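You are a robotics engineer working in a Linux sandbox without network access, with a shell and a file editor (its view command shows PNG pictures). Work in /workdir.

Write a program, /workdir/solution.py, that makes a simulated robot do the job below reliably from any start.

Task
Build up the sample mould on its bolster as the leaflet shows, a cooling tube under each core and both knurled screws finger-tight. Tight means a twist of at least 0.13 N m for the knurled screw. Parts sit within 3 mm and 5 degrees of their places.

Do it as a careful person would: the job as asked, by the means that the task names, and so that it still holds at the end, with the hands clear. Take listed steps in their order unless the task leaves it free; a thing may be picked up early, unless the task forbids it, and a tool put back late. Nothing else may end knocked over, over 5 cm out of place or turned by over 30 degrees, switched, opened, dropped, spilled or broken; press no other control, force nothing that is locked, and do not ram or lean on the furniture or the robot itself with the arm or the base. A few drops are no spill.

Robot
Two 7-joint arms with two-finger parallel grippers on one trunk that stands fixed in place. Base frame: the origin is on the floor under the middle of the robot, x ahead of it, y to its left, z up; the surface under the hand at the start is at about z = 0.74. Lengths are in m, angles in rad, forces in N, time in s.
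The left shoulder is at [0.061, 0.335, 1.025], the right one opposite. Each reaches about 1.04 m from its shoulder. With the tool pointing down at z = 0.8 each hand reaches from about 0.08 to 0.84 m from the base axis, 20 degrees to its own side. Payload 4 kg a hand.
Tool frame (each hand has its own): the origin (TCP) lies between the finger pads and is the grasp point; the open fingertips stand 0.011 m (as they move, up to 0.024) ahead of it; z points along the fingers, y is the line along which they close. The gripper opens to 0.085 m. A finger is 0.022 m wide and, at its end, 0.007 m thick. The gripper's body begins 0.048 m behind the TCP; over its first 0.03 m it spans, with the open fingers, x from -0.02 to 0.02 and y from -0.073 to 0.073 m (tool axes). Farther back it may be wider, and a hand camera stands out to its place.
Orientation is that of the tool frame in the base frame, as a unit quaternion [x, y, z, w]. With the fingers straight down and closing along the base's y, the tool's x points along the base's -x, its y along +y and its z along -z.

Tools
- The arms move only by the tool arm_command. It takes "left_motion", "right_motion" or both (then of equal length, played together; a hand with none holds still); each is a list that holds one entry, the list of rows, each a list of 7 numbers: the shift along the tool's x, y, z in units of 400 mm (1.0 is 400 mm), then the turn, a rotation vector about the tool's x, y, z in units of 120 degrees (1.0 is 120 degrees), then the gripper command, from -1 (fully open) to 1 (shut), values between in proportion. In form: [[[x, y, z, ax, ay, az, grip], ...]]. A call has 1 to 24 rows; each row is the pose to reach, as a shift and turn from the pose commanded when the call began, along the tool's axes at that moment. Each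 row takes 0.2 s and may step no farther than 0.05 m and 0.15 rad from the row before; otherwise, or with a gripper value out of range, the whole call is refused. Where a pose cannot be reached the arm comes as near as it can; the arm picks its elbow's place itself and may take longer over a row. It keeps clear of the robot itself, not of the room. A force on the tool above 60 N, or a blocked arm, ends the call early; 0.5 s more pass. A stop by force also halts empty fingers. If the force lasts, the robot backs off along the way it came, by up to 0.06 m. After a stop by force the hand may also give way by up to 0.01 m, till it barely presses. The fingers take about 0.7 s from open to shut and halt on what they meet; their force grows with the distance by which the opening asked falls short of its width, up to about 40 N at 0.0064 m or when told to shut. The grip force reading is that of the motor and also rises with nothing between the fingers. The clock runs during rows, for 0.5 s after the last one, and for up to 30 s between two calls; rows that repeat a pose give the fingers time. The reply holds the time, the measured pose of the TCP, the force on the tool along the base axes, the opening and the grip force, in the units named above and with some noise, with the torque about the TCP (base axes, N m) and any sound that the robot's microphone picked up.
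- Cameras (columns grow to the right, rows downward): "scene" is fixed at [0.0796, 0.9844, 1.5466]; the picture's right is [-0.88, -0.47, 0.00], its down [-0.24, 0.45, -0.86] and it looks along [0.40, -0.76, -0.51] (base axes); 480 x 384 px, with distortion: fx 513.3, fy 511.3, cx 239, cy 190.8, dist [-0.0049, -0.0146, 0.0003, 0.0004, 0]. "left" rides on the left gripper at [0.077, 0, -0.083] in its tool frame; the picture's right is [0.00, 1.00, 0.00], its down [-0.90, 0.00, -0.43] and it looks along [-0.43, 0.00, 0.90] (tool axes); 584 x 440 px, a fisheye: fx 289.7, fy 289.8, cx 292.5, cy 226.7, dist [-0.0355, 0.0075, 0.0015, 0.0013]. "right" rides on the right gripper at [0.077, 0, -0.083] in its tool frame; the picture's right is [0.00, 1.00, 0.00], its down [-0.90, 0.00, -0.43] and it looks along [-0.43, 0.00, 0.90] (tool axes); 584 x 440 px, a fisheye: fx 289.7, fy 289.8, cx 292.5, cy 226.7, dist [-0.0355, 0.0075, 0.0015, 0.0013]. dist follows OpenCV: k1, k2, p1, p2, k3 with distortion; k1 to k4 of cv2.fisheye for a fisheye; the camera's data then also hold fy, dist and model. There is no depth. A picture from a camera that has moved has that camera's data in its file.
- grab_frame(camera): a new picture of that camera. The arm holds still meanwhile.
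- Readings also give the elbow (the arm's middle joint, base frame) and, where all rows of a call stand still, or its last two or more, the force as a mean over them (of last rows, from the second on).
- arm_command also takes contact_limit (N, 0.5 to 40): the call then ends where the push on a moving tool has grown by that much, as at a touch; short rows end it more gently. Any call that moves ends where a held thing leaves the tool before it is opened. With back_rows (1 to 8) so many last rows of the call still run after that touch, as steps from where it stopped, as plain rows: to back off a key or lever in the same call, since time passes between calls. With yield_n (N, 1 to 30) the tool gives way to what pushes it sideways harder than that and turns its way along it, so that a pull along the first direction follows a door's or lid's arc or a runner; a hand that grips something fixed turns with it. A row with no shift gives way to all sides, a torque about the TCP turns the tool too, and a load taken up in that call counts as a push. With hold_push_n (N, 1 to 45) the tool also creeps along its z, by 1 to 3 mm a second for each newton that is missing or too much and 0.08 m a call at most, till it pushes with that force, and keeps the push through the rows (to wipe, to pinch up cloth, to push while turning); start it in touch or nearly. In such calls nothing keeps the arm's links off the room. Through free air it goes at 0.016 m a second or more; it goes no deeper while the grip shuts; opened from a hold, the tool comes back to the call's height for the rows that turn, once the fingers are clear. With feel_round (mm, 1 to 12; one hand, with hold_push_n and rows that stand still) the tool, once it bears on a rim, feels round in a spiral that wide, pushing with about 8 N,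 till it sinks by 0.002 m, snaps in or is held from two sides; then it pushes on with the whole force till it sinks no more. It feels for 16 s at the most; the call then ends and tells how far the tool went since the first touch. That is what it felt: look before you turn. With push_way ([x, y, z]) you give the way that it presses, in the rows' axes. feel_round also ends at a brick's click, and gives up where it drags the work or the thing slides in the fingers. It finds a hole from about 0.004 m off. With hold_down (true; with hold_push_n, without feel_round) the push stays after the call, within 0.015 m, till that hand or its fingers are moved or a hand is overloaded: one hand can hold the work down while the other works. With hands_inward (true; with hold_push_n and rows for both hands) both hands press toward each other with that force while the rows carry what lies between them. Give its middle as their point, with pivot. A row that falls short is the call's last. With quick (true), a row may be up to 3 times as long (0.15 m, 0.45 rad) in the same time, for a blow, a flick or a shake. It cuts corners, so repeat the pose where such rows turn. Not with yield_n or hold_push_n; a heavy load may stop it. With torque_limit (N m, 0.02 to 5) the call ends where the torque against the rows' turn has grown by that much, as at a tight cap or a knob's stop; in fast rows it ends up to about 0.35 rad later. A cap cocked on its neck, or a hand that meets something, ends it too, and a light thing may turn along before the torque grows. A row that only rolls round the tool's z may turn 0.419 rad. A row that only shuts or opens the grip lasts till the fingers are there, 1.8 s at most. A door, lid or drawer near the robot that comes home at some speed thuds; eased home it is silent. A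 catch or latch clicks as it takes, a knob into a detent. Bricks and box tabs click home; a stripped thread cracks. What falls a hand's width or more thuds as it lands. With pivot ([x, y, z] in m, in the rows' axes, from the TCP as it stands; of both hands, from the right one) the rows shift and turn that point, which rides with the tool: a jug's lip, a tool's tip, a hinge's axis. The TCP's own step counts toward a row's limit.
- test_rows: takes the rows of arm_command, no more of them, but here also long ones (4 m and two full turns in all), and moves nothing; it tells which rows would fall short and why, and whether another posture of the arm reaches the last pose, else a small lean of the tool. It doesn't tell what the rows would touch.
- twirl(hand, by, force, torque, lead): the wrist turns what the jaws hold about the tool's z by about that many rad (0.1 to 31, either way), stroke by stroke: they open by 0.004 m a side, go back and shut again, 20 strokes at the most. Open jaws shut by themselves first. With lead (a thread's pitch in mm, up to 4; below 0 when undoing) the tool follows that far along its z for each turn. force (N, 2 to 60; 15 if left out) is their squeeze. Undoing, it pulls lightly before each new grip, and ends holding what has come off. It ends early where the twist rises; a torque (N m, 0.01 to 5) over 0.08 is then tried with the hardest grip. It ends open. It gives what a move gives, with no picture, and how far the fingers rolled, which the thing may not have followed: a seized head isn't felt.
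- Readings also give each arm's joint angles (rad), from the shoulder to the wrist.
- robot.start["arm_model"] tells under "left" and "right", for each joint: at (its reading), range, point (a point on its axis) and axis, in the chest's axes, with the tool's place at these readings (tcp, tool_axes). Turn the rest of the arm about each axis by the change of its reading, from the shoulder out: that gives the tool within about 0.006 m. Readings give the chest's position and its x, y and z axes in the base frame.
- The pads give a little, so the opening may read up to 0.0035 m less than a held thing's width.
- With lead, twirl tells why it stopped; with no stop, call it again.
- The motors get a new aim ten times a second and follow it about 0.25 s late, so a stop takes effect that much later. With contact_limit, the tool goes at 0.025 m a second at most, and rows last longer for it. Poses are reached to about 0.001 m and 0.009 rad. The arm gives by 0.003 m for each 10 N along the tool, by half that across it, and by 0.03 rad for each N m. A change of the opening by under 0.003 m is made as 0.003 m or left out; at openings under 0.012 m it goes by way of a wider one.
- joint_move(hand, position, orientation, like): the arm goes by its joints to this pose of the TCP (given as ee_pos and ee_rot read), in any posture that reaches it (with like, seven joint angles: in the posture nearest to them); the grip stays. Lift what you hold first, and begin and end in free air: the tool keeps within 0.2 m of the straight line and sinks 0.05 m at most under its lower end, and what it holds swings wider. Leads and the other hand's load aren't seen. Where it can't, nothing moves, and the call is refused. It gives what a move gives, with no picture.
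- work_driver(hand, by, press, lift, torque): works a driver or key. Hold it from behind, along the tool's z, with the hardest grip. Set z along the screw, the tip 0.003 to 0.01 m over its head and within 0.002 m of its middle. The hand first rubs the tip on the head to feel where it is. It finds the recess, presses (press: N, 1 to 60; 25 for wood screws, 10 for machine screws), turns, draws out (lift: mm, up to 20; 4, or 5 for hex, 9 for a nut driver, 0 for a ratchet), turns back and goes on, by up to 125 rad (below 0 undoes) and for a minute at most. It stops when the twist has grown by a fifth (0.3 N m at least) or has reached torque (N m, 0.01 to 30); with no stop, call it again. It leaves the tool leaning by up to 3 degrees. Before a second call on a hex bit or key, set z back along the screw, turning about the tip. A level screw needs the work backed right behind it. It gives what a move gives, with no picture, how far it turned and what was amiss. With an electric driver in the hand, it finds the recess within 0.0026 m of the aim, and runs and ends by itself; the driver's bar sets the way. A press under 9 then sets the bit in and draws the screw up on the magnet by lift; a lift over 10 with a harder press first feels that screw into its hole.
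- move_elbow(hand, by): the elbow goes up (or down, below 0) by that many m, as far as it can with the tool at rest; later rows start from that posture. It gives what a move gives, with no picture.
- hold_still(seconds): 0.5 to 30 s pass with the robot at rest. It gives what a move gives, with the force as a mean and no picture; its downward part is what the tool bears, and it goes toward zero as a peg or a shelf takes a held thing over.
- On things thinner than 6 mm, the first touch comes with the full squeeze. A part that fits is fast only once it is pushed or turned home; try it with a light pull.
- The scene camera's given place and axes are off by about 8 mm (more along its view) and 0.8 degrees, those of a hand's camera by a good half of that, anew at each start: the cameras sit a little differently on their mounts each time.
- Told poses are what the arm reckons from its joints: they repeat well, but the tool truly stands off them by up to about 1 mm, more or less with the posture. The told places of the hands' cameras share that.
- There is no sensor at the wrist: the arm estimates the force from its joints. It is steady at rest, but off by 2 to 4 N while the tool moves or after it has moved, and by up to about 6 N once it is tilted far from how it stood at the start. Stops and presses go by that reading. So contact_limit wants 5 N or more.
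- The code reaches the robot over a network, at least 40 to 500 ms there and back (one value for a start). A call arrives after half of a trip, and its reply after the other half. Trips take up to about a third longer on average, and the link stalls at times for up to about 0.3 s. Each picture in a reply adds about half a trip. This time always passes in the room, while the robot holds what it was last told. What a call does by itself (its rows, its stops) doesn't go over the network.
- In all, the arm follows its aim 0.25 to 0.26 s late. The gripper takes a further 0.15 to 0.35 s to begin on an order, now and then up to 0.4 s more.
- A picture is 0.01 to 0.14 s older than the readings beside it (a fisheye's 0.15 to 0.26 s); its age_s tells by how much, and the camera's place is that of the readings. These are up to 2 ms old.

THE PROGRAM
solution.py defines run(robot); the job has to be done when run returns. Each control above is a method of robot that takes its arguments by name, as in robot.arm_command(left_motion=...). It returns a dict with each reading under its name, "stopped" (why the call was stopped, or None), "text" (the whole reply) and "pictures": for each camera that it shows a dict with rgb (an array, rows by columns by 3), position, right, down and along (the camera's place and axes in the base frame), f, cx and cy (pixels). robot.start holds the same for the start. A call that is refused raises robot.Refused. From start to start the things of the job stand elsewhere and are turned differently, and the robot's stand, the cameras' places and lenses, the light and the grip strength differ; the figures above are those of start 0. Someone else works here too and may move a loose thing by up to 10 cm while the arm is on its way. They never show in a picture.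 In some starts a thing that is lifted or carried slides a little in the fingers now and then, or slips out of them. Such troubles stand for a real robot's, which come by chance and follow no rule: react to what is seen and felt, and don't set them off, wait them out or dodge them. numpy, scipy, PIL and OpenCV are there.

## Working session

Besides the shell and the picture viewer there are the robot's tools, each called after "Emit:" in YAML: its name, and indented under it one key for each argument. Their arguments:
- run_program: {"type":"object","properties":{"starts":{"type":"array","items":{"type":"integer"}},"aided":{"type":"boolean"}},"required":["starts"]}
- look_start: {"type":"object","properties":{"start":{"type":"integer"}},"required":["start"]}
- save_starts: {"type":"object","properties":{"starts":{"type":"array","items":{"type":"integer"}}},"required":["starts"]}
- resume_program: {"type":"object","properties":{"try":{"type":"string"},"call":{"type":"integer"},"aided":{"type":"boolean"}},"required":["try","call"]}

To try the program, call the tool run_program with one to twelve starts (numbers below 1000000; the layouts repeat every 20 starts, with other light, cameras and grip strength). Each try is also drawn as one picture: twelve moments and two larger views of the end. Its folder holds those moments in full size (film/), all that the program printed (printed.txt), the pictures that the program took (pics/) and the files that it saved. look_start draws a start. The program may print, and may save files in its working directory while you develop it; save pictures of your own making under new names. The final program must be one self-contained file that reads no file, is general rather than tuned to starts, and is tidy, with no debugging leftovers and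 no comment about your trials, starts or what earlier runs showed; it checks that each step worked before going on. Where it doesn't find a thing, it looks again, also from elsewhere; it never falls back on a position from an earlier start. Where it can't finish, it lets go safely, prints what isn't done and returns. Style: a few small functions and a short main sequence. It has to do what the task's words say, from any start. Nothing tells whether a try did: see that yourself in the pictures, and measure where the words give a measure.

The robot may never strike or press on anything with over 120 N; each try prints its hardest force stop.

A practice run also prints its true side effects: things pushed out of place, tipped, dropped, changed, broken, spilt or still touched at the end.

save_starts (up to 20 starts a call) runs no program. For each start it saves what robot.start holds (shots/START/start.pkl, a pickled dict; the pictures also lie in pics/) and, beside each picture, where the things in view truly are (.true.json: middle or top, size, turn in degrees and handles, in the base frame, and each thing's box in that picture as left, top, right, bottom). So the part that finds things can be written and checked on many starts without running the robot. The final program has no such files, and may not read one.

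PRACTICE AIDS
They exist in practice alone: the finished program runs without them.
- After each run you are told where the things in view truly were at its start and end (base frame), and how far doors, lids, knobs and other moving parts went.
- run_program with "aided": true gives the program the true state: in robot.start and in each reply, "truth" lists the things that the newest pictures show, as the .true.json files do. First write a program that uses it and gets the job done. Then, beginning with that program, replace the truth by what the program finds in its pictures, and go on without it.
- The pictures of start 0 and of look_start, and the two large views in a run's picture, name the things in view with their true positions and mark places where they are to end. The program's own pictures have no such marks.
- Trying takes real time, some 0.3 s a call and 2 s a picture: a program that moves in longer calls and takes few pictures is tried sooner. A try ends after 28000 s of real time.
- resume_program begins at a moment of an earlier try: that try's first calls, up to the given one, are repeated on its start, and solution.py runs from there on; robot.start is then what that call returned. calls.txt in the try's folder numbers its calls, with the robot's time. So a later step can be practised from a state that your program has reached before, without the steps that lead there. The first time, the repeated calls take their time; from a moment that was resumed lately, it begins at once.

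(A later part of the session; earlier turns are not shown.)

Emit:
run_program:
  starts: [0,1,2,3,4,5,20,40]
  aided: true

```text
start 0: the program ran to its end; ended at 263 s after 135 calls; force stops 2, the hardest at 96 N; side effects: none; picture: runs/005_start0/film.png
truly, at the start (base frame, m): brass cooling tube middle [0.571, 0.192, 0.765], turned 74.0 degrees; mould core middle [0.651, 0.156, 0.766], turned 110.0 degrees; bronze stripper ring middle [0.654, -0.462, 0.746], turned 179.0 degrees; brass cooling tube middle [0.524, 0.056, 0.765], turned 148.0 degrees; mould core middle [0.481, -0.128, 0.766], turned 72.0 degrees; bronze stripper ring middle [0.485, -0.226, 0.746], turned -172.0 degrees; brass cooling tube middle [0.657, 0.037, 0.765], turned -143.0 degrees; mould core middle [0.712, 0.326, 0.766], turned -85.0 degrees; bronze stripper ring middle [0.557, -0.369, 0.746], turned 2.0 degrees; brass cooling tube middle [0.494, -0.004, 0.765], turned 128.0 degrees; mould core middle [0.58, 0.124, 0.766], turned -144.0 degrees; bronze stripper ring middle [0.729, -0.23, 0.746], turned 88.0 degrees; keeper bar middle [0.727, 0.102, 0.746], turned -97.0 degrees; keeper bar middle [0.669, -0.348, 0.746], turned -6.0 degrees; copper sprue puller middle [0.441, -0.318, 0.764], turned -69.0 degrees; thick guide pillar middle [0.437, -0.378, 0.784], turned -44.0 degrees
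truly, at the end (base frame, m): brass cooling tube middle [0.57, 0.191, 0.765], turned 64.0 degrees; mould core middle [0.651, 0.156, 0.766], turned 109.0 degrees; bronze stripper ring middle [0.654, -0.463, 0.746], turned 179.0 degrees; brass cooling tube middle [0.523, 0.056, 0.765], turned 147.0 degrees; mould core middle [0.48, -0.127, 0.766], turned 73.0 degrees; bronze stripper ring middle [0.485, -0.225, 0.746], turned -172.0 degrees; brass cooling tube middle [0.658, 0.039, 0.765], turned -152.0 degrees; mould core middle [0.712, 0.325, 0.766], turned -85.0 degrees; bronze stripper ring middle [0.556, -0.37, 0.746], turned 2.0 degrees; brass cooling tube middle [0.493, -0.004, 0.765], turned 127.0 degrees; mould core middle [0.58, 0.124, 0.766], turned -143.0 degrees; bronze stripper ring middle [0.729, -0.23, 0.746], turned 88.0 degrees; keeper bar middle [0.727, 0.102, 0.746], turned -97.0 degrees; keeper bar middle [0.669, -0.348, 0.746], turned -6.0 degrees; copper sprue puller middle [0.44, -0.319, 0.764], turned -69.0 degrees; thick guide pillar middle [0.435, -0.378, 0.784], turned -44.0 degrees
tube w 0.0099 0.0095 (0, array([-0.,  0., 27.])) (0, array([-0.,  0., 26.])) ([0.57, 0.192, 0.776], 0, array([-0.,  1., 27.]))
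core w 0.0255 0.0255 (0, array([ 0.,  0., 25.])) (0, array([ 0.,  1., 26.])) ([0.65, 0.156, 0.776], 0, array([ 0.,  0., 26.]))
tube w 0.0099 0.0099 (0, array([-0.,  1., 27.])) (1, array([ 0.,  1., 27.])) ([0.523, 0.056, 0.774], 0, array([ 1.,  1., 27.]))
core w 0.0251 0.0251 (0, array([ 0.,  0., 27.])) (1, array([-1.,  0., 27.])) ([0.481, -0.128, 0.775], 0, array([-1.,  0., 28.]))
tube w 0.0099 0.0099 (0, array([-1.,  0., 27.])) (0, array([-2.,  1., 27.])) ([0.658, 0.038, 0.774], 0, array([-2., -0., 27.]))
core w 0.0258 0.0258 (0, array([ 0., -0., 26.])) (0, array([-0., -0., 26.])) ([0.712, 0.325, 0.777], 0, array([ 1., -0., 25.]))
tube w 0.0099 0.0099 (0, array([ 1.,  1., 27.])) (0, array([ 1.,  1., 27.])) ([0.493, -0.004, 0.775], 0, array([ 1.,  1., 27.]))
core w 0.0255 0.0255 (0, array([-0.,  1., 25.])) (0, array([ 0.,  1., 26.])) ([0.579, 0.125, 0.777], 1, array([-0.,  0., 25.]))
ring w 0.0399 0.0399 (0, array([ 1.,  1., 20.])) (0, array([ 0.,  1., 20.])) ([0.653, -0.462, 0.755], 0, array([ 1.,  0., 19.]))
ring w 0.0395 0.0395 (0, array([-2.,  1., 21.])) (0, array([-1.,  0., 21.])) ([0.484, -0.224, 0.756], 1, array([-2.,  1., 21.]))
ring w 0.0399 0.0399 (0, array([ 1.,  1., 20.])) (0, array([ 0.,  0., 20.])) ([0.557, -0.369, 0.756], 0, array([ 0.,  1., 20.]))
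STOP stopped in row 18 (right hand): the force on the tool passed its limit at 96 N (the readings are from after the stop); the commanded pose is now the measured one
ring w 0.0 0.0 (0, array([ 3., -8., 62.])) (0, array([ 136., -139.,  184.])) ([0.729, -0.23, 0.746], 0, array([-0.,  0., 30.]))
puller w 0.0179 0.0179 (0, array([ 0., -0., 28.])) (0, array([ 0.,  1., 28.])) ([0.441, -0.317, 0.774], 0, array([ 0.,  1., 28.]))
pillar w 0.0201 0.0201 (0, array([ 0.,  1., 42.])) (0, array([-0.,  1., 41.])) ([0.436, -0.378, 0.794], 1, array([ 0.,  0., 42.]))

start 1: the program ran to its end; ended at 174 s after 113 calls; force stops 0; side effects: none; picture: runs/005_start1/film.png
truly, at the start (base frame, m): brass cooling tube middle [0.378, 0.403, 0.765], turned 152.0 degrees; mould core middle [0.735, 0.366, 0.766], turned -80.0 degrees; bronze stripper ring middle [0.412, -0.135, 0.746], turned 106.0 degrees; brass cooling tube middle [0.485, -0.023, 0.765], turned 103.0 degrees; mould core middle [0.64, 0.333, 0.766], turned -177.0 degrees; bronze stripper ring middle [0.69, -0.269, 0.746], turned -70.0 degrees; brass cooling tube middle [0.48, 0.41, 0.765], turned 136.0 degrees; mould core middle [0.803, 0.197, 0.766], turned -156.0 degrees; bronze stripper ring middle [0.55, -0.494, 0.746], turned 177.0 degrees; brass cooling tube middle [0.384, 0.01, 0.765], turned 78.0 degrees; mould core middle [0.703, 0.166, 0.766], turned -179.0 degrees; bronze stripper ring middle [0.743, -0.387, 0.746], turned -79.0 degrees; keeper bar middle [0.565, 0.23, 0.746], turned -139.0 degrees; keeper bar middle [0.576, -0.289, 0.746], turned -108.0 degrees; copper sprue puller middle [0.392, -0.064, 0.764], turned 140.0 degrees; thick guide pillar middle [0.71, -0.201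, 0.784], turned -12.0 degrees
truly, at the end (base frame, m): brass cooling tube middle [0.378, 0.404, 0.765], turned 152.0 degrees; mould core middle [0.734, 0.366, 0.766], turned -80.0 degrees; bronze stripper ring middle [0.412, -0.135, 0.746], turned 106.0 degrees; brass cooling tube middle [0.485, -0.023, 0.765], turned 103.0 degrees; mould core middle [0.64, 0.333, 0.766], turned -176.0 degrees; bronze stripper ring middle [0.69, -0.269, 0.746], turned -70.0 degrees; brass cooling tube middle [0.478, 0.411, 0.765], turned 136.0 degrees; mould core middle [0.803, 0.197, 0.766], turned -156.0 degrees; bronze stripper ring middle [0.55, -0.494, 0.746], turned 177.0 degrees; brass cooling tube middle [0.384, 0.01, 0.765], turned 77.0 degrees; mould core middle [0.703, 0.167, 0.766], turned -179.0 degrees; bronze stripper ring middle [0.743, -0.387, 0.746], turned -79.0 degrees; keeper bar middle [0.565, 0.23, 0.746], turned -139.0 degrees; keeper bar middle [0.576, -0.289, 0.746], turned -108.0 degrees; copper sprue puller middle [0.393, -0.064, 0.764], turned 141.0 degrees; thick guide pillar middle [0.71, -0.201, 0.784], turned -12.0 degrees
tube w 0.0101 0.0101 (1, array([ 0.,  0., 27.])) (0, array([-0., -1., 27.])) ([0.379, 0.402, 0.775], 0, array([ 0., -0., 27.]))
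core w 0.0255 0.0255 (0, array([ 0.,  0., 26.])) (0, array([ 0., -0., 26.])) ([0.735, 0.366, 0.776], 0, array([ 0.,  1., 27.]))
tube w 0.0 0.0 (0, array([-4., -8., 19.])) (0, array([ -8.,  14., 165.])) ([0.485, -0.023, 0.765], 0, array([-0.,  1., 50.]))
core w 0.0259 0.0259 (1, array([-1.,  0., 26.])) (1, array([-0., -1., 25.])) ([0.64, 0.334, 0.776], 1, array([-0.,  0., 26.]))
tube w 0.0101 0.0101 (1, array([-1., -0., 28.])) (0, array([-1., -0., 27.])) ([0.48, 0.41, 0.775], 0, array([-1., -0., 27.]))
tube w 0.0101 0.0101 (0, array([ 1., -0., 28.])) (0, array([ 1., -0., 27.])) ([0.384, 0.009, 0.774], 0, array([ 1., -0., 27.]))
core w 0.0259 0.0259 (0, array([-1.,  1., 25.])) (1, array([-0.,  0., 25.])) ([0.703, 0.165, 0.778], 1, array([-0., -1., 24.]))
ring w 0.0 0.0 (0, array([-110.,   47.,  220.])) (0, array([-107.,   44.,  219.])) ([0.412, -0.135, 0.746], 0, array([-100.,   36.,  207.]))
ring w 0.0 0.0 (0, array([  -1., -244.,  202.])) (0, array([   8., -238.,  203.])) ([0.69, -0.269, 0.746], 0, array([   2., -230.,  195.]))
ring w 0.0 0.0 (0, array([ 218., -130.,  181.])) (0, array([ 220., -135.,  183.])) ([0.55, -0.494, 0.746], 0, array([ 208., -135.,  179.]))
puller w 0.0178 0.0178 (0, array([-0.,  0., 28.])) (1, array([-0., -0., 28.])) ([0.391, -0.064, 0.775], 0, array([-0.,  0., 28.]))
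pillar w 0.0 0.0 (0, array([  41., -213.,  112.])) (0, array([  39., -213.,  146.])) ([0.71, -0.201, 0.784], 0, array([  28., -204.,  143.]))

start 2: the program ran to its end; ended at 182 s after 109 calls; force stops 0; side effects: none; picture: runs/005_start2/film.png
truly, at the start (base frame, m): brass cooling tube middle [0.367, 0.341, 0.765], turned -48.0 degrees; mould core middle [0.546, 0.107, 0.766], turned -179.0 degrees; bronze stripper ring middle [0.649, -0.594, 0.746], turned -119.0 degrees; brass cooling tube middle [0.617, 0.127, 0.765], turned -131.0 degrees; mould core middle [0.682, -0.115, 0.766], turned -62.0 degrees; bronze stripper ring middle [0.577, -0.554, 0.746], turned -78.0 degrees; brass cooling tube middle [0.531, 0.159, 0.765], turned 60.0 degrees; mould core middle [0.686, 0.066, 0.766], turned -62.0 degrees; bronze stripper ring middle [0.383, -0.467, 0.746], turned 84.0 degrees; brass cooling tube middle [0.385, 0.3, 0.765], turned -125.0 degrees; mould core middle [0.526, 0.321, 0.766], turned -13.0 degrees; bronze stripper ring middle [0.408, -0.228, 0.746], turned -142.0 degrees; keeper bar middle [0.425, -0.017, 0.746], turned 49.0 degrees; keeper bar middle [0.588, -0.322, 0.746], turned 16.0 degrees; copper sprue puller middle [0.768, -0.424, 0.764], turned 106.0 degrees; thick guide pillar middle [0.394, -0.163, 0.784], turned 96.0 degrees
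truly, at the end (base frame, m): brass cooling tube middle [0.366, 0.342, 0.765], turned -48.0 degrees; mould core middle [0.547, 0.107, 0.766], turned -179.0 degrees; bronze stripper ring middle [0.649, -0.595, 0.746], turned -120.0 degrees; brass cooling tube middle [0.616, 0.127, 0.765], turned -131.0 degrees; mould core middle [0.682, -0.115, 0.766], turned -62.0 degrees; bronze stripper ring middle [0.578, -0.554, 0.746], turned -78.0 degrees; brass cooling tube middle [0.53, 0.159, 0.765], turned 60.0 degrees; mould core middle [0.686, 0.066, 0.766], turned -62.0 degrees; bronze stripper ring middle [0.382, -0.467, 0.746], turned 84.0 degrees; brass cooling tube middle [0.385, 0.302, 0.765], turned -126.0 degrees; mould core middle [0.525, 0.321, 0.766], turned -14.0 degrees; bronze stripper ring middle [0.408, -0.229, 0.746], turned -138.0 degrees; keeper bar middle [0.425, -0.017, 0.746], turned 49.0 degrees; keeper bar middle [0.588, -0.322, 0.746], turned 16.0 degrees; copper sprue puller middle [0.768, -0.424, 0.764], turned 106.0 degrees; thick guide pillar middle [0.394, -0.164, 0.784], turned 96.0 degrees
tube w 0.0096 0.0096 (0, array([ 0., -0., 26.])) (0, array([-1., -0., 27.])) ([0.368, 0.341, 0.775], 0, array([ 0., -0., 27.]))
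core w 0.026 0.026 (0, array([ 0.,  0., 26.])) (1, array([ 0., -0., 26.])) ([0.545, 0.106, 0.776], 0, array([ 1.,  0., 26.]))
tube w 0.0096 0.0096 (0, array([ 1.,  0., 26.])) (0, array([ 1.,  0., 26.])) ([0.617, 0.126, 0.776], 0, array([ 0.,  0., 25.]))
tube w 0.01 0.01 (1, array([ 0.,  0., 26.])) (0, array([-0., -0., 26.])) ([0.531, 0.158, 0.776], 0, array([ 0.,  0., 26.]))
tube w 0.01 0.01 (1, array([-1.,  0., 27.])) (0, array([ 0.,  0., 27.])) ([0.386, 0.299, 0.775], 0, array([ 0., -1., 27.]))
core w 0.0252 0.0252 (0, array([-1., -0., 27.])) (0, array([-0., -0., 28.])) ([0.525, 0.321, 0.773], 0, array([-1.,  0., 29.]))
ring w 0.04 0.04 (0, array([ 1., -0., 19.])) (0, array([ 0., -0., 19.])) ([0.649, -0.593, 0.758], 0, array([ 1., -1., 18.]))
ring w 0.0392 0.0392 (0, array([ 1., -0., 19.])) (0, array([ 1.,  0., 19.])) ([0.578, -0.554, 0.757], 0, array([ 1., -0., 20.]))
ring w 0.0396 0.0396 (0, array([-2., -0., 19.])) (0, array([-1.,  0., 20.])) ([0.382, -0.467, 0.756], 0, array([-1.,  0., 19.]))
ring w 0.0396 0.0388 (0, array([-0., -0., 20.])) (1, array([ 0., -0., 20.])) ([0.408, -0.227, 0.755], 0, array([ 0.,  1., 21.]))
pillar w 0.02 0.02 (1, array([ 0.,  0., 42.])) (1, array([ 0., -0., 42.])) ([0.394, -0.162, 0.796], 0, array([-0., -0., 41.]))

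start 3: the program ran to its end; ended at 165 s after 112 calls; force stops 1, the hardest at 80 N; side effects: none; picture: runs/005_start3/film.png
truly, at the start (base frame, m): brass cooling tube middle [0.722, 0.202, 0.765], turned 72.0 degrees; mould core middle [0.733, 0.004, 0.766], turned 84.0 degrees; bronze stripper ring middle [0.637, -0.384, 0.746], turned -111.0 degrees; brass cooling tube middle [0.617, 0.326, 0.765], turned 52.0 degrees; mould core middle [0.492, -0.006, 0.766], turned 118.0 degrees; bronze stripper ring middle [0.704, -0.46, 0.746], turned -14.0 degrees; brass cooling tube middle [0.784, 0.31, 0.765], turned -79.0 degrees; mould core middle [0.548, 0.379, 0.766], turned -46.0 degrees; bronze stripper ring middle [0.522, -0.128, 0.746], turned -9.0 degrees; brass cooling tube middle [0.612, 0.204, 0.765], turned -174.0 degrees; mould core middle [0.7, 0.253, 0.766], turned -107.0 degrees; bronze stripper ring middle [0.595, -0.261, 0.746], turned -62.0 degrees; keeper bar middle [0.62, 0.15, 0.746], turned 2.0 degrees; keeper bar middle [0.442, -0.158, 0.746], turned 75.0 degrees; copper sprue puller middle [0.434, -0.445, 0.764], turned -116.0 degrees; thick guide pillar middle [0.476, -0.588, 0.784], turned 74.0 degrees
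truly, at the end (base frame, m): brass cooling tube middle [0.722, 0.203, 0.765], turned 72.0 degrees; mould core middle [0.733, 0.004, 0.766], turned 84.0 degrees; bronze stripper ring middle [0.637, -0.384, 0.746], turned -111.0 degrees; brass cooling tube middle [0.616, 0.327, 0.765], turned 52.0 degrees; mould core middle [0.493, -0.006, 0.766], turned 117.0 degrees; bronze stripper ring middle [0.704, -0.46, 0.746], turned -14.0 degrees; brass cooling tube middle [0.784, 0.31, 0.765], turned -79.0 degrees; mould core middle [0.547, 0.379, 0.766], turned -46.0 degrees; bronze stripper ring middle [0.522, -0.128, 0.746], turned -9.0 degrees; brass cooling tube middle [0.612, 0.203, 0.765], turned -173.0 degrees; mould core middle [0.7, 0.253, 0.766], turned -107.0 degrees; bronze stripper ring middle [0.595, -0.261, 0.746], turned -62.0 degrees; keeper bar middle [0.62, 0.15, 0.746], turned 2.0 degrees; keeper bar middle [0.442, -0.158, 0.746], turned 75.0 degrees; copper sprue puller middle [0.434, -0.445, 0.764], turned -116.0 degrees; thick guide pillar middle [0.476, -0.588, 0.784], turned 74.0 degrees
tube w 0.01 0.01 (0, array([ 0., -1., 27.])) (0, array([ 1., -1., 27.])) ([0.722, 0.203, 0.775], 0, array([-1., -0., 27.]))
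tube w 0.01 0.01 (0, array([-1., -0., 28.])) (1, array([-1., -1., 27.])) ([0.615, 0.327, 0.774], 1, array([-1., -1., 28.]))
core w 0.026 0.026 (0, array([ 0., -0., 26.])) (0, array([ 0., -1., 27.])) ([0.492, -0.005, 0.775], 0, array([-0., -0., 26.]))
core w 0.0252 0.0252 (0, array([-1., -1., 27.])) (0, array([ 0., -0., 27.])) ([0.548, 0.38, 0.775], 0, array([-0., -0., 27.]))
tube w 0.01 0.01 (0, array([ 1.,  0., 27.])) (0, array([ 1., -0., 26.])) ([0.611, 0.204, 0.775], 0, array([ 1.,  0., 26.]))
core w 0.0252 0.0252 (0, array([-0.,  0., 26.])) (1, array([ 0., -1., 27.])) ([0.7, 0.253, 0.776], 1, array([ 0., -1., 26.]))
ring w 0.0 0.0 (0, array([ -28., -207.,  265.])) (0, array([ -22., -208.,  263.])) ([0.637, -0.384, 0.746], 0, array([ -20., -209.,  261.]))
ring w 0.0 0.0 (0, array([  27., -295.,  262.])) (0, array([  33., -295.,  261.])) ([0.704, -0.46, 0.746], 0, array([  37., -295.,  259.]))
STOP stopped in row 9 (right hand): the force on the tool passed its limit at 80 N (the readings are from after the stop); the commanded pose is now the measured one
ring w 0.0 0.0 (0, array([ 1., 11., 34.])) (0, array([ 42., -25., 170.])) ([0.522, -0.128, 0.746], 0, array([ 1., -0., 31.]))
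ring w 0.0 0.0 (0, array([ 82., -88., 154.])) (0, array([ 83., -92., 184.])) ([0.595, -0.261, 0.746], 0, array([ 81., -93., 182.]))
puller w 0.0 0.0 (0, array([298.,   5., 160.])) (0, array([298.,   1., 165.])) ([0.434, -0.445, 0.764], 0, array([289.,   6., 162.]))
pillar w 0.0 0.0 (0, array([407., -74., 140.])) (0, array([407., -77., 141.])) ([0.476, -0.588, 0.784], 0, array([400., -74., 143.]))

start 4: the program ran to its end; ended at 217 s after 118 calls; force stops 0; side effects: none; picture: runs/005_start4/film.png
truly, at the start (base frame, m): brass cooling tube middle [0.441, 0.104, 0.765], turned -4.0 degrees; mould core middle [0.741, 0.248, 0.766], turned -155.0 degrees; bronze stripper ring middle [0.46, -0.365, 0.746], turned 89.0 degrees; brass cooling tube middle [0.525, 0.27, 0.765], turned 45.0 degrees; mould core middle [0.646, -0.098, 0.766], turned 121.0 degrees; bronze stripper ring middle [0.548, -0.388, 0.746], turned 174.0 degrees; brass cooling tube middle [0.663, 0.14, 0.765], turned -66.0 degrees; mould core middle [0.335, 0.269, 0.766], turned -107.0 degrees; bronze stripper ring middle [0.552, -0.529, 0.746], turned -132.0 degrees; brass cooling tube middle [0.379, 0.05, 0.765], turned -1.0 degrees; mould core middle [0.448, 0.275, 0.766], turned 7.0 degrees; bronze stripper ring middle [0.495, -0.297, 0.746], turned 78.0 degrees; keeper bar middle [0.384, -0.077, 0.746], turned 68.0 degrees; keeper bar middle [0.622, -0.311, 0.746], turned -96.0 degrees; copper sprue puller middle [0.38, -0.207, 0.764], turned 19.0 degrees; thick guide pillar middle [0.394, -0.527, 0.784], turned -174.0 degrees
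truly, at the end (base frame, m): brass cooling tube middle [0.441, 0.104, 0.765], turned -3.0 degrees; mould core middle [0.741, 0.248, 0.766], turned -155.0 degrees; bronze stripper ring middle [0.46, -0.364, 0.746], turned 88.0 degrees; brass cooling tube middle [0.524, 0.27, 0.765], turned 45.0 degrees; mould core middle [0.646, -0.098, 0.766], turned 121.0 degrees; bronze stripper ring middle [0.547, -0.388, 0.746], turned 174.0 degrees; brass cooling tube middle [0.663, 0.141, 0.765], turned -66.0 degrees; mould core middle [0.335, 0.269, 0.766], turned -106.0 degrees; bronze stripper ring middle [0.551, -0.529, 0.746], turned -133.0 degrees; brass cooling tube middle [0.379, 0.048, 0.765], turned 1.0 degrees; mould core middle [0.447, 0.276, 0.766], turned 7.0 degrees; bronze stripper ring middle [0.495, -0.299, 0.746], turned 77.0 degrees; keeper bar middle [0.384, -0.077, 0.746], turned 68.0 degrees; keeper bar middle [0.622, -0.311, 0.746], turned -96.0 degrees; copper sprue puller middle [0.38, -0.208, 0.764], turned 14.0 degrees; thick guide pillar middle [0.394, -0.526, 0.784], turned -175.0 degrees
tube w 0.0099 0.0099 (0, array([ 0.,  0., 27.])) (0, array([-1., -0., 28.])) ([0.441, 0.105, 0.775], 0, array([-1., -0., 27.]))
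tube w 0.0099 0.0099 (0, array([ 0., -0., 27.])) (0, array([-1., -0., 28.])) ([0.525, 0.271, 0.775], 1, array([-1., -0., 27.]))
tube w 0.0099 0.0099 (0, array([-0., -0., 26.])) (0, array([-1.,  0., 26.])) ([0.663, 0.14, 0.775], 0, array([ 0.,  0., 26.]))
core w 0.0251 0.0251 (0, array([-0., -0., 26.])) (0, array([-0.,  1., 27.])) ([0.335, 0.269, 0.776], 0, array([ 0.,  0., 26.]))
tube w 0.0099 0.0099 (1, array([-0., -0., 27.])) (0, array([ 0.,  0., 28.])) ([0.379, 0.05, 0.774], 0, array([ 0., -0., 28.]))
core w 0.0257 0.0257 (1, array([-1., -0., 26.])) (1, array([-1.,  0., 27.])) ([0.446, 0.275, 0.774], 1, array([-2., -0., 27.]))
ring w 0.04 0.04 (0, array([-1.,  0., 20.])) (0, array([-2., -0., 20.])) ([0.462, -0.364, 0.756], 0, array([-2., -1., 20.]))
ring w 0.0397 0.0397 (0, array([-0.,  0., 20.])) (0, array([-1.,  1., 19.])) ([0.548, -0.388, 0.756], 0, array([-1.,  0., 20.]))
ring w 0.0387 0.0387 (0, array([-0.,  0., 20.])) (0, array([-0.,  0., 20.])) ([0.552, -0.529, 0.756], 0, array([-0.,  1., 20.]))
ring w 0.0387 0.0387 (0, array([ 2., -0., 20.])) (0, array([ 2., -0., 20.])) ([0.494, -0.298, 0.756], 0, array([ 2., -0., 21.]))
puller w 0.0177 0.0177 (1, array([ 0., -0., 28.])) (1, array([ 0.,  0., 29.])) ([0.381, -0.207, 0.774], 1, array([ 0., -1., 28.]))
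pillar w 0.0195 0.0195 (1, array([-1., -0., 43.])) (1, array([-0.,  0., 43.])) ([0.393, -0.527, 0.794], 1, array([-1.,  0., 43.]))

start 5: the program crashed; ended at 191 s after 117 calls; force stops 0; side effects: none; picture: runs/005_start5/film.png
truly, at the start (base frame, m): brass cooling tube middle [0.318, 0.142, 0.765], turned -57.0 degrees; mould core middle [0.528, 0.14, 0.766], turned -56.0 degrees; bronze stripper ring middle [0.459, -0.271, 0.746], turned 55.0 degrees; brass cooling tube middle [0.369, 0.482, 0.765], turned 103.0 degrees; mould core middle [0.42, 0.384, 0.766], turned 178.0 degrees; bronze stripper ring middle [0.536, -0.229, 0.746], turned -79.0 degrees; brass cooling tube middle [0.279, -0.064, 0.765], turned 103.0 degrees; mould core middle [0.551, 0.355, 0.766], turned -161.0 degrees; bronze stripper ring middle [0.55, -0.057, 0.746], turned -109.0 degrees; brass cooling tube middle [0.557, 0.433, 0.765], turned -64.0 degrees; mould core middle [0.363, 0.421, 0.766], turned 60.0 degrees; bronze stripper ring middle [0.316, -0.457, 0.746], turned 145.0 degrees; keeper bar middle [0.479, 0.24, 0.746], turned 160.0 degrees; keeper bar middle [0.417, -0.192, 0.746], turned -2.0 degrees; copper sprue puller middle [0.292, 0.084, 0.764], turned 130.0 degrees; thick guide pillar middle [0.555, -0.124, 0.784], turned 42.0 degrees
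truly, at the end (base frame, m): brass cooling tube middle [0.318, 0.142, 0.765], turned -58.0 degrees; mould core middle [0.529, 0.14, 0.766], turned -56.0 degrees; bronze stripper ring middle [0.459, -0.27, 0.746], turned 56.0 degrees; brass cooling tube middle [0.368, 0.481, 0.765], turned 103.0 degrees; mould core middle [0.42, 0.384, 0.766], turned 178.0 degrees; bronze stripper ring middle [0.536, -0.228, 0.746], turned -79.0 degrees; brass cooling tube middle [0.28, -0.063, 0.765], turned 103.0 degrees; mould core middle [0.551, 0.354, 0.766], turned -162.0 degrees; bronze stripper ring middle [0.55, -0.057, 0.746], turned -109.0 degrees; brass cooling tube middle [0.558, 0.433, 0.765], turned -63.0 degrees; mould core middle [0.364, 0.422, 0.766], turned 60.0 degrees; bronze stripper ring middle [0.315, -0.457, 0.746], turned 145.0 degrees; keeper bar middle [0.479, 0.24, 0.746], turned 160.0 degrees; keeper bar middle [0.417, -0.192, 0.746], turned -2.0 degrees; copper sprue puller middle [0.292, 0.084, 0.764], turned 130.0 degrees; thick guide pillar middle [0.555, -0.124, 0.784], turned 42.0 degrees
-1., 26.])) ([0.319, 0.141, 0.775], 0, array([ 0., -0., 27.]))
core w 0.0259 0.0259 (1, array([ 0., -1., 26.])) (1, array([ 1., -1., 27.])) ([0.528, 0.14, 0.775], 1, array([ 0., -1., 27.]))
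tube w 0.0101 0.0101 (0, array([ 0., -0., 27.])) (0, array([ 0., -1., 27.])) ([0.371, 0.481, 0.775], 0, array([ 0., -0., 27.]))
core w 0.0259 0.0259 (1, array([ 0., -1., 26.])) (1, array([ 0., -0., 26.])) ([0.42, 0.384, 0.776], 1, array([-0., -1., 26.]))
tube w 0.0101 0.0101 (0, array([-1., -1., 28.])) (0, array([-1., -1., 28.])) ([0.281, -0.063, 0.774], 1, array([-0., -1., 28.]))
core w 0.0252 0.0252 (0, array([ 1., -0., 26.])) (1, array([ 2., -2., 27.])) ([0.552, 0.354, 0.775], 0, array([ 1., -0., 27.]))
tube w 0.0101 0.0101 (0, array([-0., -1., 27.])) (0, array([ 1., -1., 27.])) ([0.557, 0.433, 0.774], 0, array([-0.,  0., 27.]))
core w 0.0259 0.0259 (1, array([-1., -1., 26.])) (1, array([-0., -1., 26.])) ([0.363, 0.422, 0.776], 0, array([-1., -1., 26.]))
ring w 0.0399 0.0399 (0, array([-0.,  0., 21.])) (0, array([-1., -0., 21.])) ([0.459, -0.271, 0.756], 1, array([-0.,  0., 20.]))
ring w 0.0392 0.0392 (0, array([-0., -0., 21.])) (0, array([-1.,  1., 21.])) ([0.537, -0.228, 0.756], 0, array([-1.,  0., 21.]))
ring w 0.0 0.0 (0, array([-106.,   26.,  145.])) (0, array([-105.,   22.,  184.])) ([0.55, -0.057, 0.746], 0, array([-96.,  14., 174.]))
ring w 0.0395 0.0395 (0, array([-0., -0., 20.])) (0, array([ 1.,  0., 20.])) ([0.316, -0.458, 0.755], 0, array([ 0.,  0., 21.]))
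Traceback (most recent call last):
  File "solution.py", line 74, in run
    travel(h,[*P[:2],zg],best,z=.90); h.move(width=0,extra=1); a=state(h,i)
    ~~~~~~^^^^^^^^^^^^^^^^^^^^^^^^^^
  File "solution.py", line 48, in travel
    if poses: play(h,poses)
              ~~~~^^^^^^^^^
  File "solution.py", line 34, in play
    r=h.read(h.robot.arm_command(**{h.name+'_motion':[[list(map(float,x)) for x in rows+rows[-1:]*extra]]},**kw))
             ~~~~~~~~~~~~~~~~~~~^^^^^^^^^^^^^^^^^^^^^^^^^^^^^^^^^^^^^^^^^^^^^^^^^^^^^^^^^^^^^^^^^^^^^^^^^^^^^^^^
Refused: row 1 steps farther than a row can; nothing moved

start 20: the program ran to its end; ended at 221 s after 130 calls; force stops 0; side effects: none; picture: runs/005_start20/film.png
truly, at the start (base frame, m): brass cooling tube middle [0.571, 0.192, 0.765], turned 74.0 degrees; mould core middle [0.651, 0.156, 0.766], turned 110.0 degrees; bronze stripper ring middle [0.654, -0.462, 0.746], turned 179.0 degrees; brass cooling tube middle [0.524, 0.056, 0.765], turned 148.0 degrees; mould core middle [0.481, -0.128, 0.766], turned 72.0 degrees; bronze stripper ring middle [0.485, -0.226, 0.746], turned -172.0 degrees; brass cooling tube middle [0.657, 0.037, 0.765], turned -143.0 degrees; mould core middle [0.712, 0.326, 0.766], turned -85.0 degrees; bronze stripper ring middle [0.557, -0.369, 0.746], turned 2.0 degrees; brass cooling tube middle [0.494, -0.004, 0.765], turned 128.0 degrees; mould core middle [0.58, 0.124, 0.766], turned -144.0 degrees; bronze stripper ring middle [0.729, -0.23, 0.746], turned 88.0 degrees; keeper bar middle [0.727, 0.102, 0.746], turned -97.0 degrees; keeper bar middle [0.669, -0.348, 0.746], turned -6.0 degrees; copper sprue puller middle [0.441, -0.318, 0.764], turned -69.0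 degrees; thick guide pillar middle [0.437, -0.378, 0.784], turned -44.0 degrees
truly, at the end (base frame, m): brass cooling tube middle [0.571, 0.193, 0.765], turned 74.0 degrees; mould core middle [0.65, 0.156, 0.766], turned 108.0 degrees; bronze stripper ring middle [0.654, -0.462, 0.746], turned 179.0 degrees; brass cooling tube middle [0.523, 0.057, 0.765], turned 148.0 degrees; mould core middle [0.481, -0.127, 0.766], turned 74.0 degrees; bronze stripper ring middle [0.485, -0.226, 0.746], turned -172.0 degrees; brass cooling tube middle [0.657, 0.038, 0.765], turned -144.0 degrees; mould core middle [0.712, 0.326, 0.766], turned -85.0 degrees; bronze stripper ring middle [0.557, -0.369, 0.746], turned 2.0 degrees; brass cooling tube middle [0.493, -0.005, 0.765], turned 128.0 degrees; mould core middle [0.579, 0.123, 0.766], turned -144.0 degrees; bronze stripper ring middle [0.729, -0.23, 0.746], turned 88.0 degrees; keeper bar middle [0.727, 0.102, 0.746], turned -97.0 degrees; keeper bar middle [0.669, -0.348, 0.746], turned -6.0 degrees; copper sprue puller middle [0.441, -0.318, 0.764], turned -69.0 degrees; thick guide pillar middle [0.437, -0.378, 0.784], turned -44.0 degrees
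tube w 0.0099 0.0099 (1, array([-0.,  1., 28.])) (1, array([ 0., -1., 28.])) ([0.57, 0.192, 0.774], 0, array([-1.,  1., 28.]))
core w 0.0256 0.0256 (0, array([ 1.,  1., 25.])) (1, array([-0.,  1., 26.])) ([0.65, 0.156, 0.776], 0, array([ 0.,  0., 26.]))
tube w 0.0099 0.0099 (0, array([ 0.,  0., 27.])) (1, array([-0.,  0., 28.])) ([0.523, 0.056, 0.774], 0, array([ 0., -0., 27.]))
core w 0.0253 0.0253 (0, array([ 0.,  1., 25.])) (1, array([-0.,  0., 25.])) ([0.481, -0.128, 0.777], 0, array([-0.,  1., 25.]))
tube w 0.0099 0.0099 (0, array([-1.,  0., 27.])) (0, array([-1.,  0., 27.])) ([0.656, 0.038, 0.772], 0, array([-0.,  0., 28.]))
core w 0.0259 0.0259 (0, array([ 0.,  0., 26.])) (0, array([ 0.,  0., 27.])) ([0.712, 0.326, 0.775], 0, array([ 0.,  0., 27.]))
tube w 0.0099 0.0099 (0, array([ 1.,  0., 27.])) (0, array([ 1., -1., 27.])) ([0.493, -0.005, 0.775], 0, array([ 1.,  0., 27.]))
core w 0.0256 0.0256 (0, array([ 1.,  0., 25.])) (0, array([ 1.,  0., 26.])) ([0.579, 0.124, 0.775], 0, array([ 1.,  0., 26.]))
ring w 0.0 0.0 (0, array([   4., -252.,  304.])) (0, array([  15., -252.,  300.])) ([0.654, -0.462, 0.746], 0, array([  17., -248.,  297.]))
ring w 0.0 0.0 (0, array([-63., -14., 174.])) (0, array([-57., -18., 184.])) ([0.485, -0.226, 0.746], 0, array([-46., -18., 164.]))
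ring w 0.0 0.0 (0, array([  79., -119.,  164.])) (0, array([  81., -123.,  184.])) ([0.557, -0.369, 0.746], 0, array([  81., -123.,  184.]))
ring w 0.0 0.0 (0, array([ -92., -245.,  180.])) (0, array([ -81., -246.,  185.])) ([0.729, -0.23, 0.746], 0, array([ -82., -235.,  179.]))
puller w 0.0 0.0 (0, array([ 71.,  19., 150.])) (0, array([ 75.,  14., 165.])) ([0.441, -0.318, 0.764], 0, array([ 68.,  11., 155.]))
pillar w 0.0 0.0 (0, array([120.,  -0., 131.])) (0, array([122.,  -3., 146.])) ([0.437, -0.378, 0.784], 0, array([117.,  -4., 142.]))

start 40: the program ran to its end; ended at 176 s after 130 calls; force stops 0; side effects: none; picture: runs/005_start40/film.png
truly, at the start (base frame, m): brass cooling tube middle [0.571, 0.192, 0.765], turned 74.0 degrees; mould core middle [0.651, 0.156, 0.766], turned 110.0 degrees; bronze stripper ring middle [0.654, -0.462, 0.746], turned 179.0 degrees; brass cooling tube middle [0.524, 0.056, 0.765], turned 148.0 degrees; mould core middle [0.481, -0.128, 0.766], turned 72.0 degrees; bronze stripper ring middle [0.485, -0.226, 0.746], turned -172.0 degrees; brass cooling tube middle [0.657, 0.037, 0.765], turned -143.0 degrees; mould core middle [0.712, 0.326, 0.766], turned -85.0 degrees; bronze stripper ring middle [0.557, -0.369, 0.746], turned 2.0 degrees; brass cooling tube middle [0.494, -0.004, 0.765], turned 128.0 degrees; mould core middle [0.58, 0.124, 0.766], turned -144.0 degrees; bronze stripper ring middle [0.729, -0.23, 0.746], turned 88.0 degrees; keeper bar middle [0.727, 0.102, 0.746], turned -97.0 degrees; keeper bar middle [0.669, -0.348, 0.746], turned -6.0 degrees; copper sprue puller middle [0.441, -0.318, 0.764], turned -69.0 degrees; thick guide pillar middle [0.437, -0.378, 0.784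], turned -44.0 degrees
truly, at the end (base frame, m): brass cooling tube middle [0.571, 0.192, 0.765], turned 74.0 degrees; mould core middle [0.651, 0.155, 0.766], turned 109.0 degrees; bronze stripper ring middle [0.654, -0.462, 0.746], turned 179.0 degrees; brass cooling tube middle [0.524, 0.056, 0.765], turned 146.0 degrees; mould core middle [0.48, -0.129, 0.766], turned 74.0 degrees; bronze stripper ring middle [0.485, -0.226, 0.746], turned -172.0 degrees; brass cooling tube middle [0.657, 0.038, 0.765], turned -143.0 degrees; mould core middle [0.712, 0.325, 0.766], turned -84.0 degrees; bronze stripper ring middle [0.557, -0.369, 0.746], turned 2.0 degrees; brass cooling tube middle [0.493, -0.005, 0.765], turned 128.0 degrees; mould core middle [0.58, 0.124, 0.766], turned -144.0 degrees; bronze stripper ring middle [0.729, -0.23, 0.746], turned 88.0 degrees; keeper bar middle [0.727, 0.102, 0.746], turned -97.0 degrees; keeper bar middle [0.669, -0.348, 0.746], turned -6.0 degrees; copper sprue puller middle [0.441, -0.318, 0.764], turned -69.0 degrees; thick guide pillar middle [0.437, -0.378, 0.784], turned -44.0 degrees
tube w 0.01 0.01 (0, array([ 0., -0., 27.])) (1, array([-0.,  1., 27.])) ([0.571, 0.192, 0.775], 0, array([-0., -0., 27.]))
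core w 0.0256 0.0256 (0, array([ 1., -0., 26.])) (0, array([ 1., -0., 26.])) ([0.65, 0.156, 0.775], 0, array([ 1., -0., 27.]))
tube w 0.01 0.01 (0, array([ 0., -1., 27.])) (0, array([ 0.,  1., 27.])) ([0.524, 0.056, 0.774], 0, array([-0.,  0., 27.]))
core w 0.0252 0.0252 (0, array([-0.,  1., 25.])) (0, array([-0.,  1., 24.])) ([0.48, -0.127, 0.773], 0, array([ 0.,  0., 28.]))
tube w 0.01 0.01 (0, array([ 0.,  0., 28.])) (1, array([-0.,  1., 28.])) ([0.656, 0.037, 0.772], 1, array([ 0., -0., 27.]))
core w 0.026 0.026 (0, array([ 0., -0., 26.])) (1, array([ 1., -1., 27.])) ([0.711, 0.325, 0.774], 1, array([ 1.,  0., 27.]))
tube w 0.01 0.01 (0, array([ 1., -0., 28.])) (0, array([ 0.,  0., 28.])) ([0.495, -0.005, 0.774], 1, array([ 1., -1., 28.]))
core w 0.0256 0.0256 (1, array([ 0.,  0., 26.])) (1, array([-1.,  0., 26.])) ([0.579, 0.124, 0.777], 1, array([ 0.,  0., 26.]))
ring w 0.0 0.0 (0, array([  33., -252.,  257.])) (0, array([  43., -251.,  258.])) ([0.654, -0.462, 0.746], 0, array([  45., -249.,  254.]))
ring w 0.0 0.0 (0, array([-73., -16., 184.])) (0, array([-65., -20., 184.])) ([0.485, -0.226, 0.746], 0, array([-54., -22., 164.]))
ring w 0.0 0.0 (0, array([  71., -122.,  165.])) (0, array([  74., -124.,  175.])) ([0.557, -0.369, 0.746], 0, array([  74., -125.,  184.]))
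ring w 0.0 0.0 (0, array([ -98., -248.,  180.])) (0, array([ -87., -248.,  184.])) ([0.729, -0.23, 0.746], 0, array([ -87., -237.,  178.]))
puller w 0.0 0.0 (0, array([ 66.,  17., 151.])) (0, array([ 69.,  12., 165.])) ([0.441, -0.318, 0.764], 0, array([ 63.,  10., 154.]))
pillar w 0.0 0.0 (0, array([116.,  -1., 131.])) (0, array([117.,  -5., 144.])) ([0.437, -0.378, 0.784], 0, array([112.,  -5., 143.]))
```

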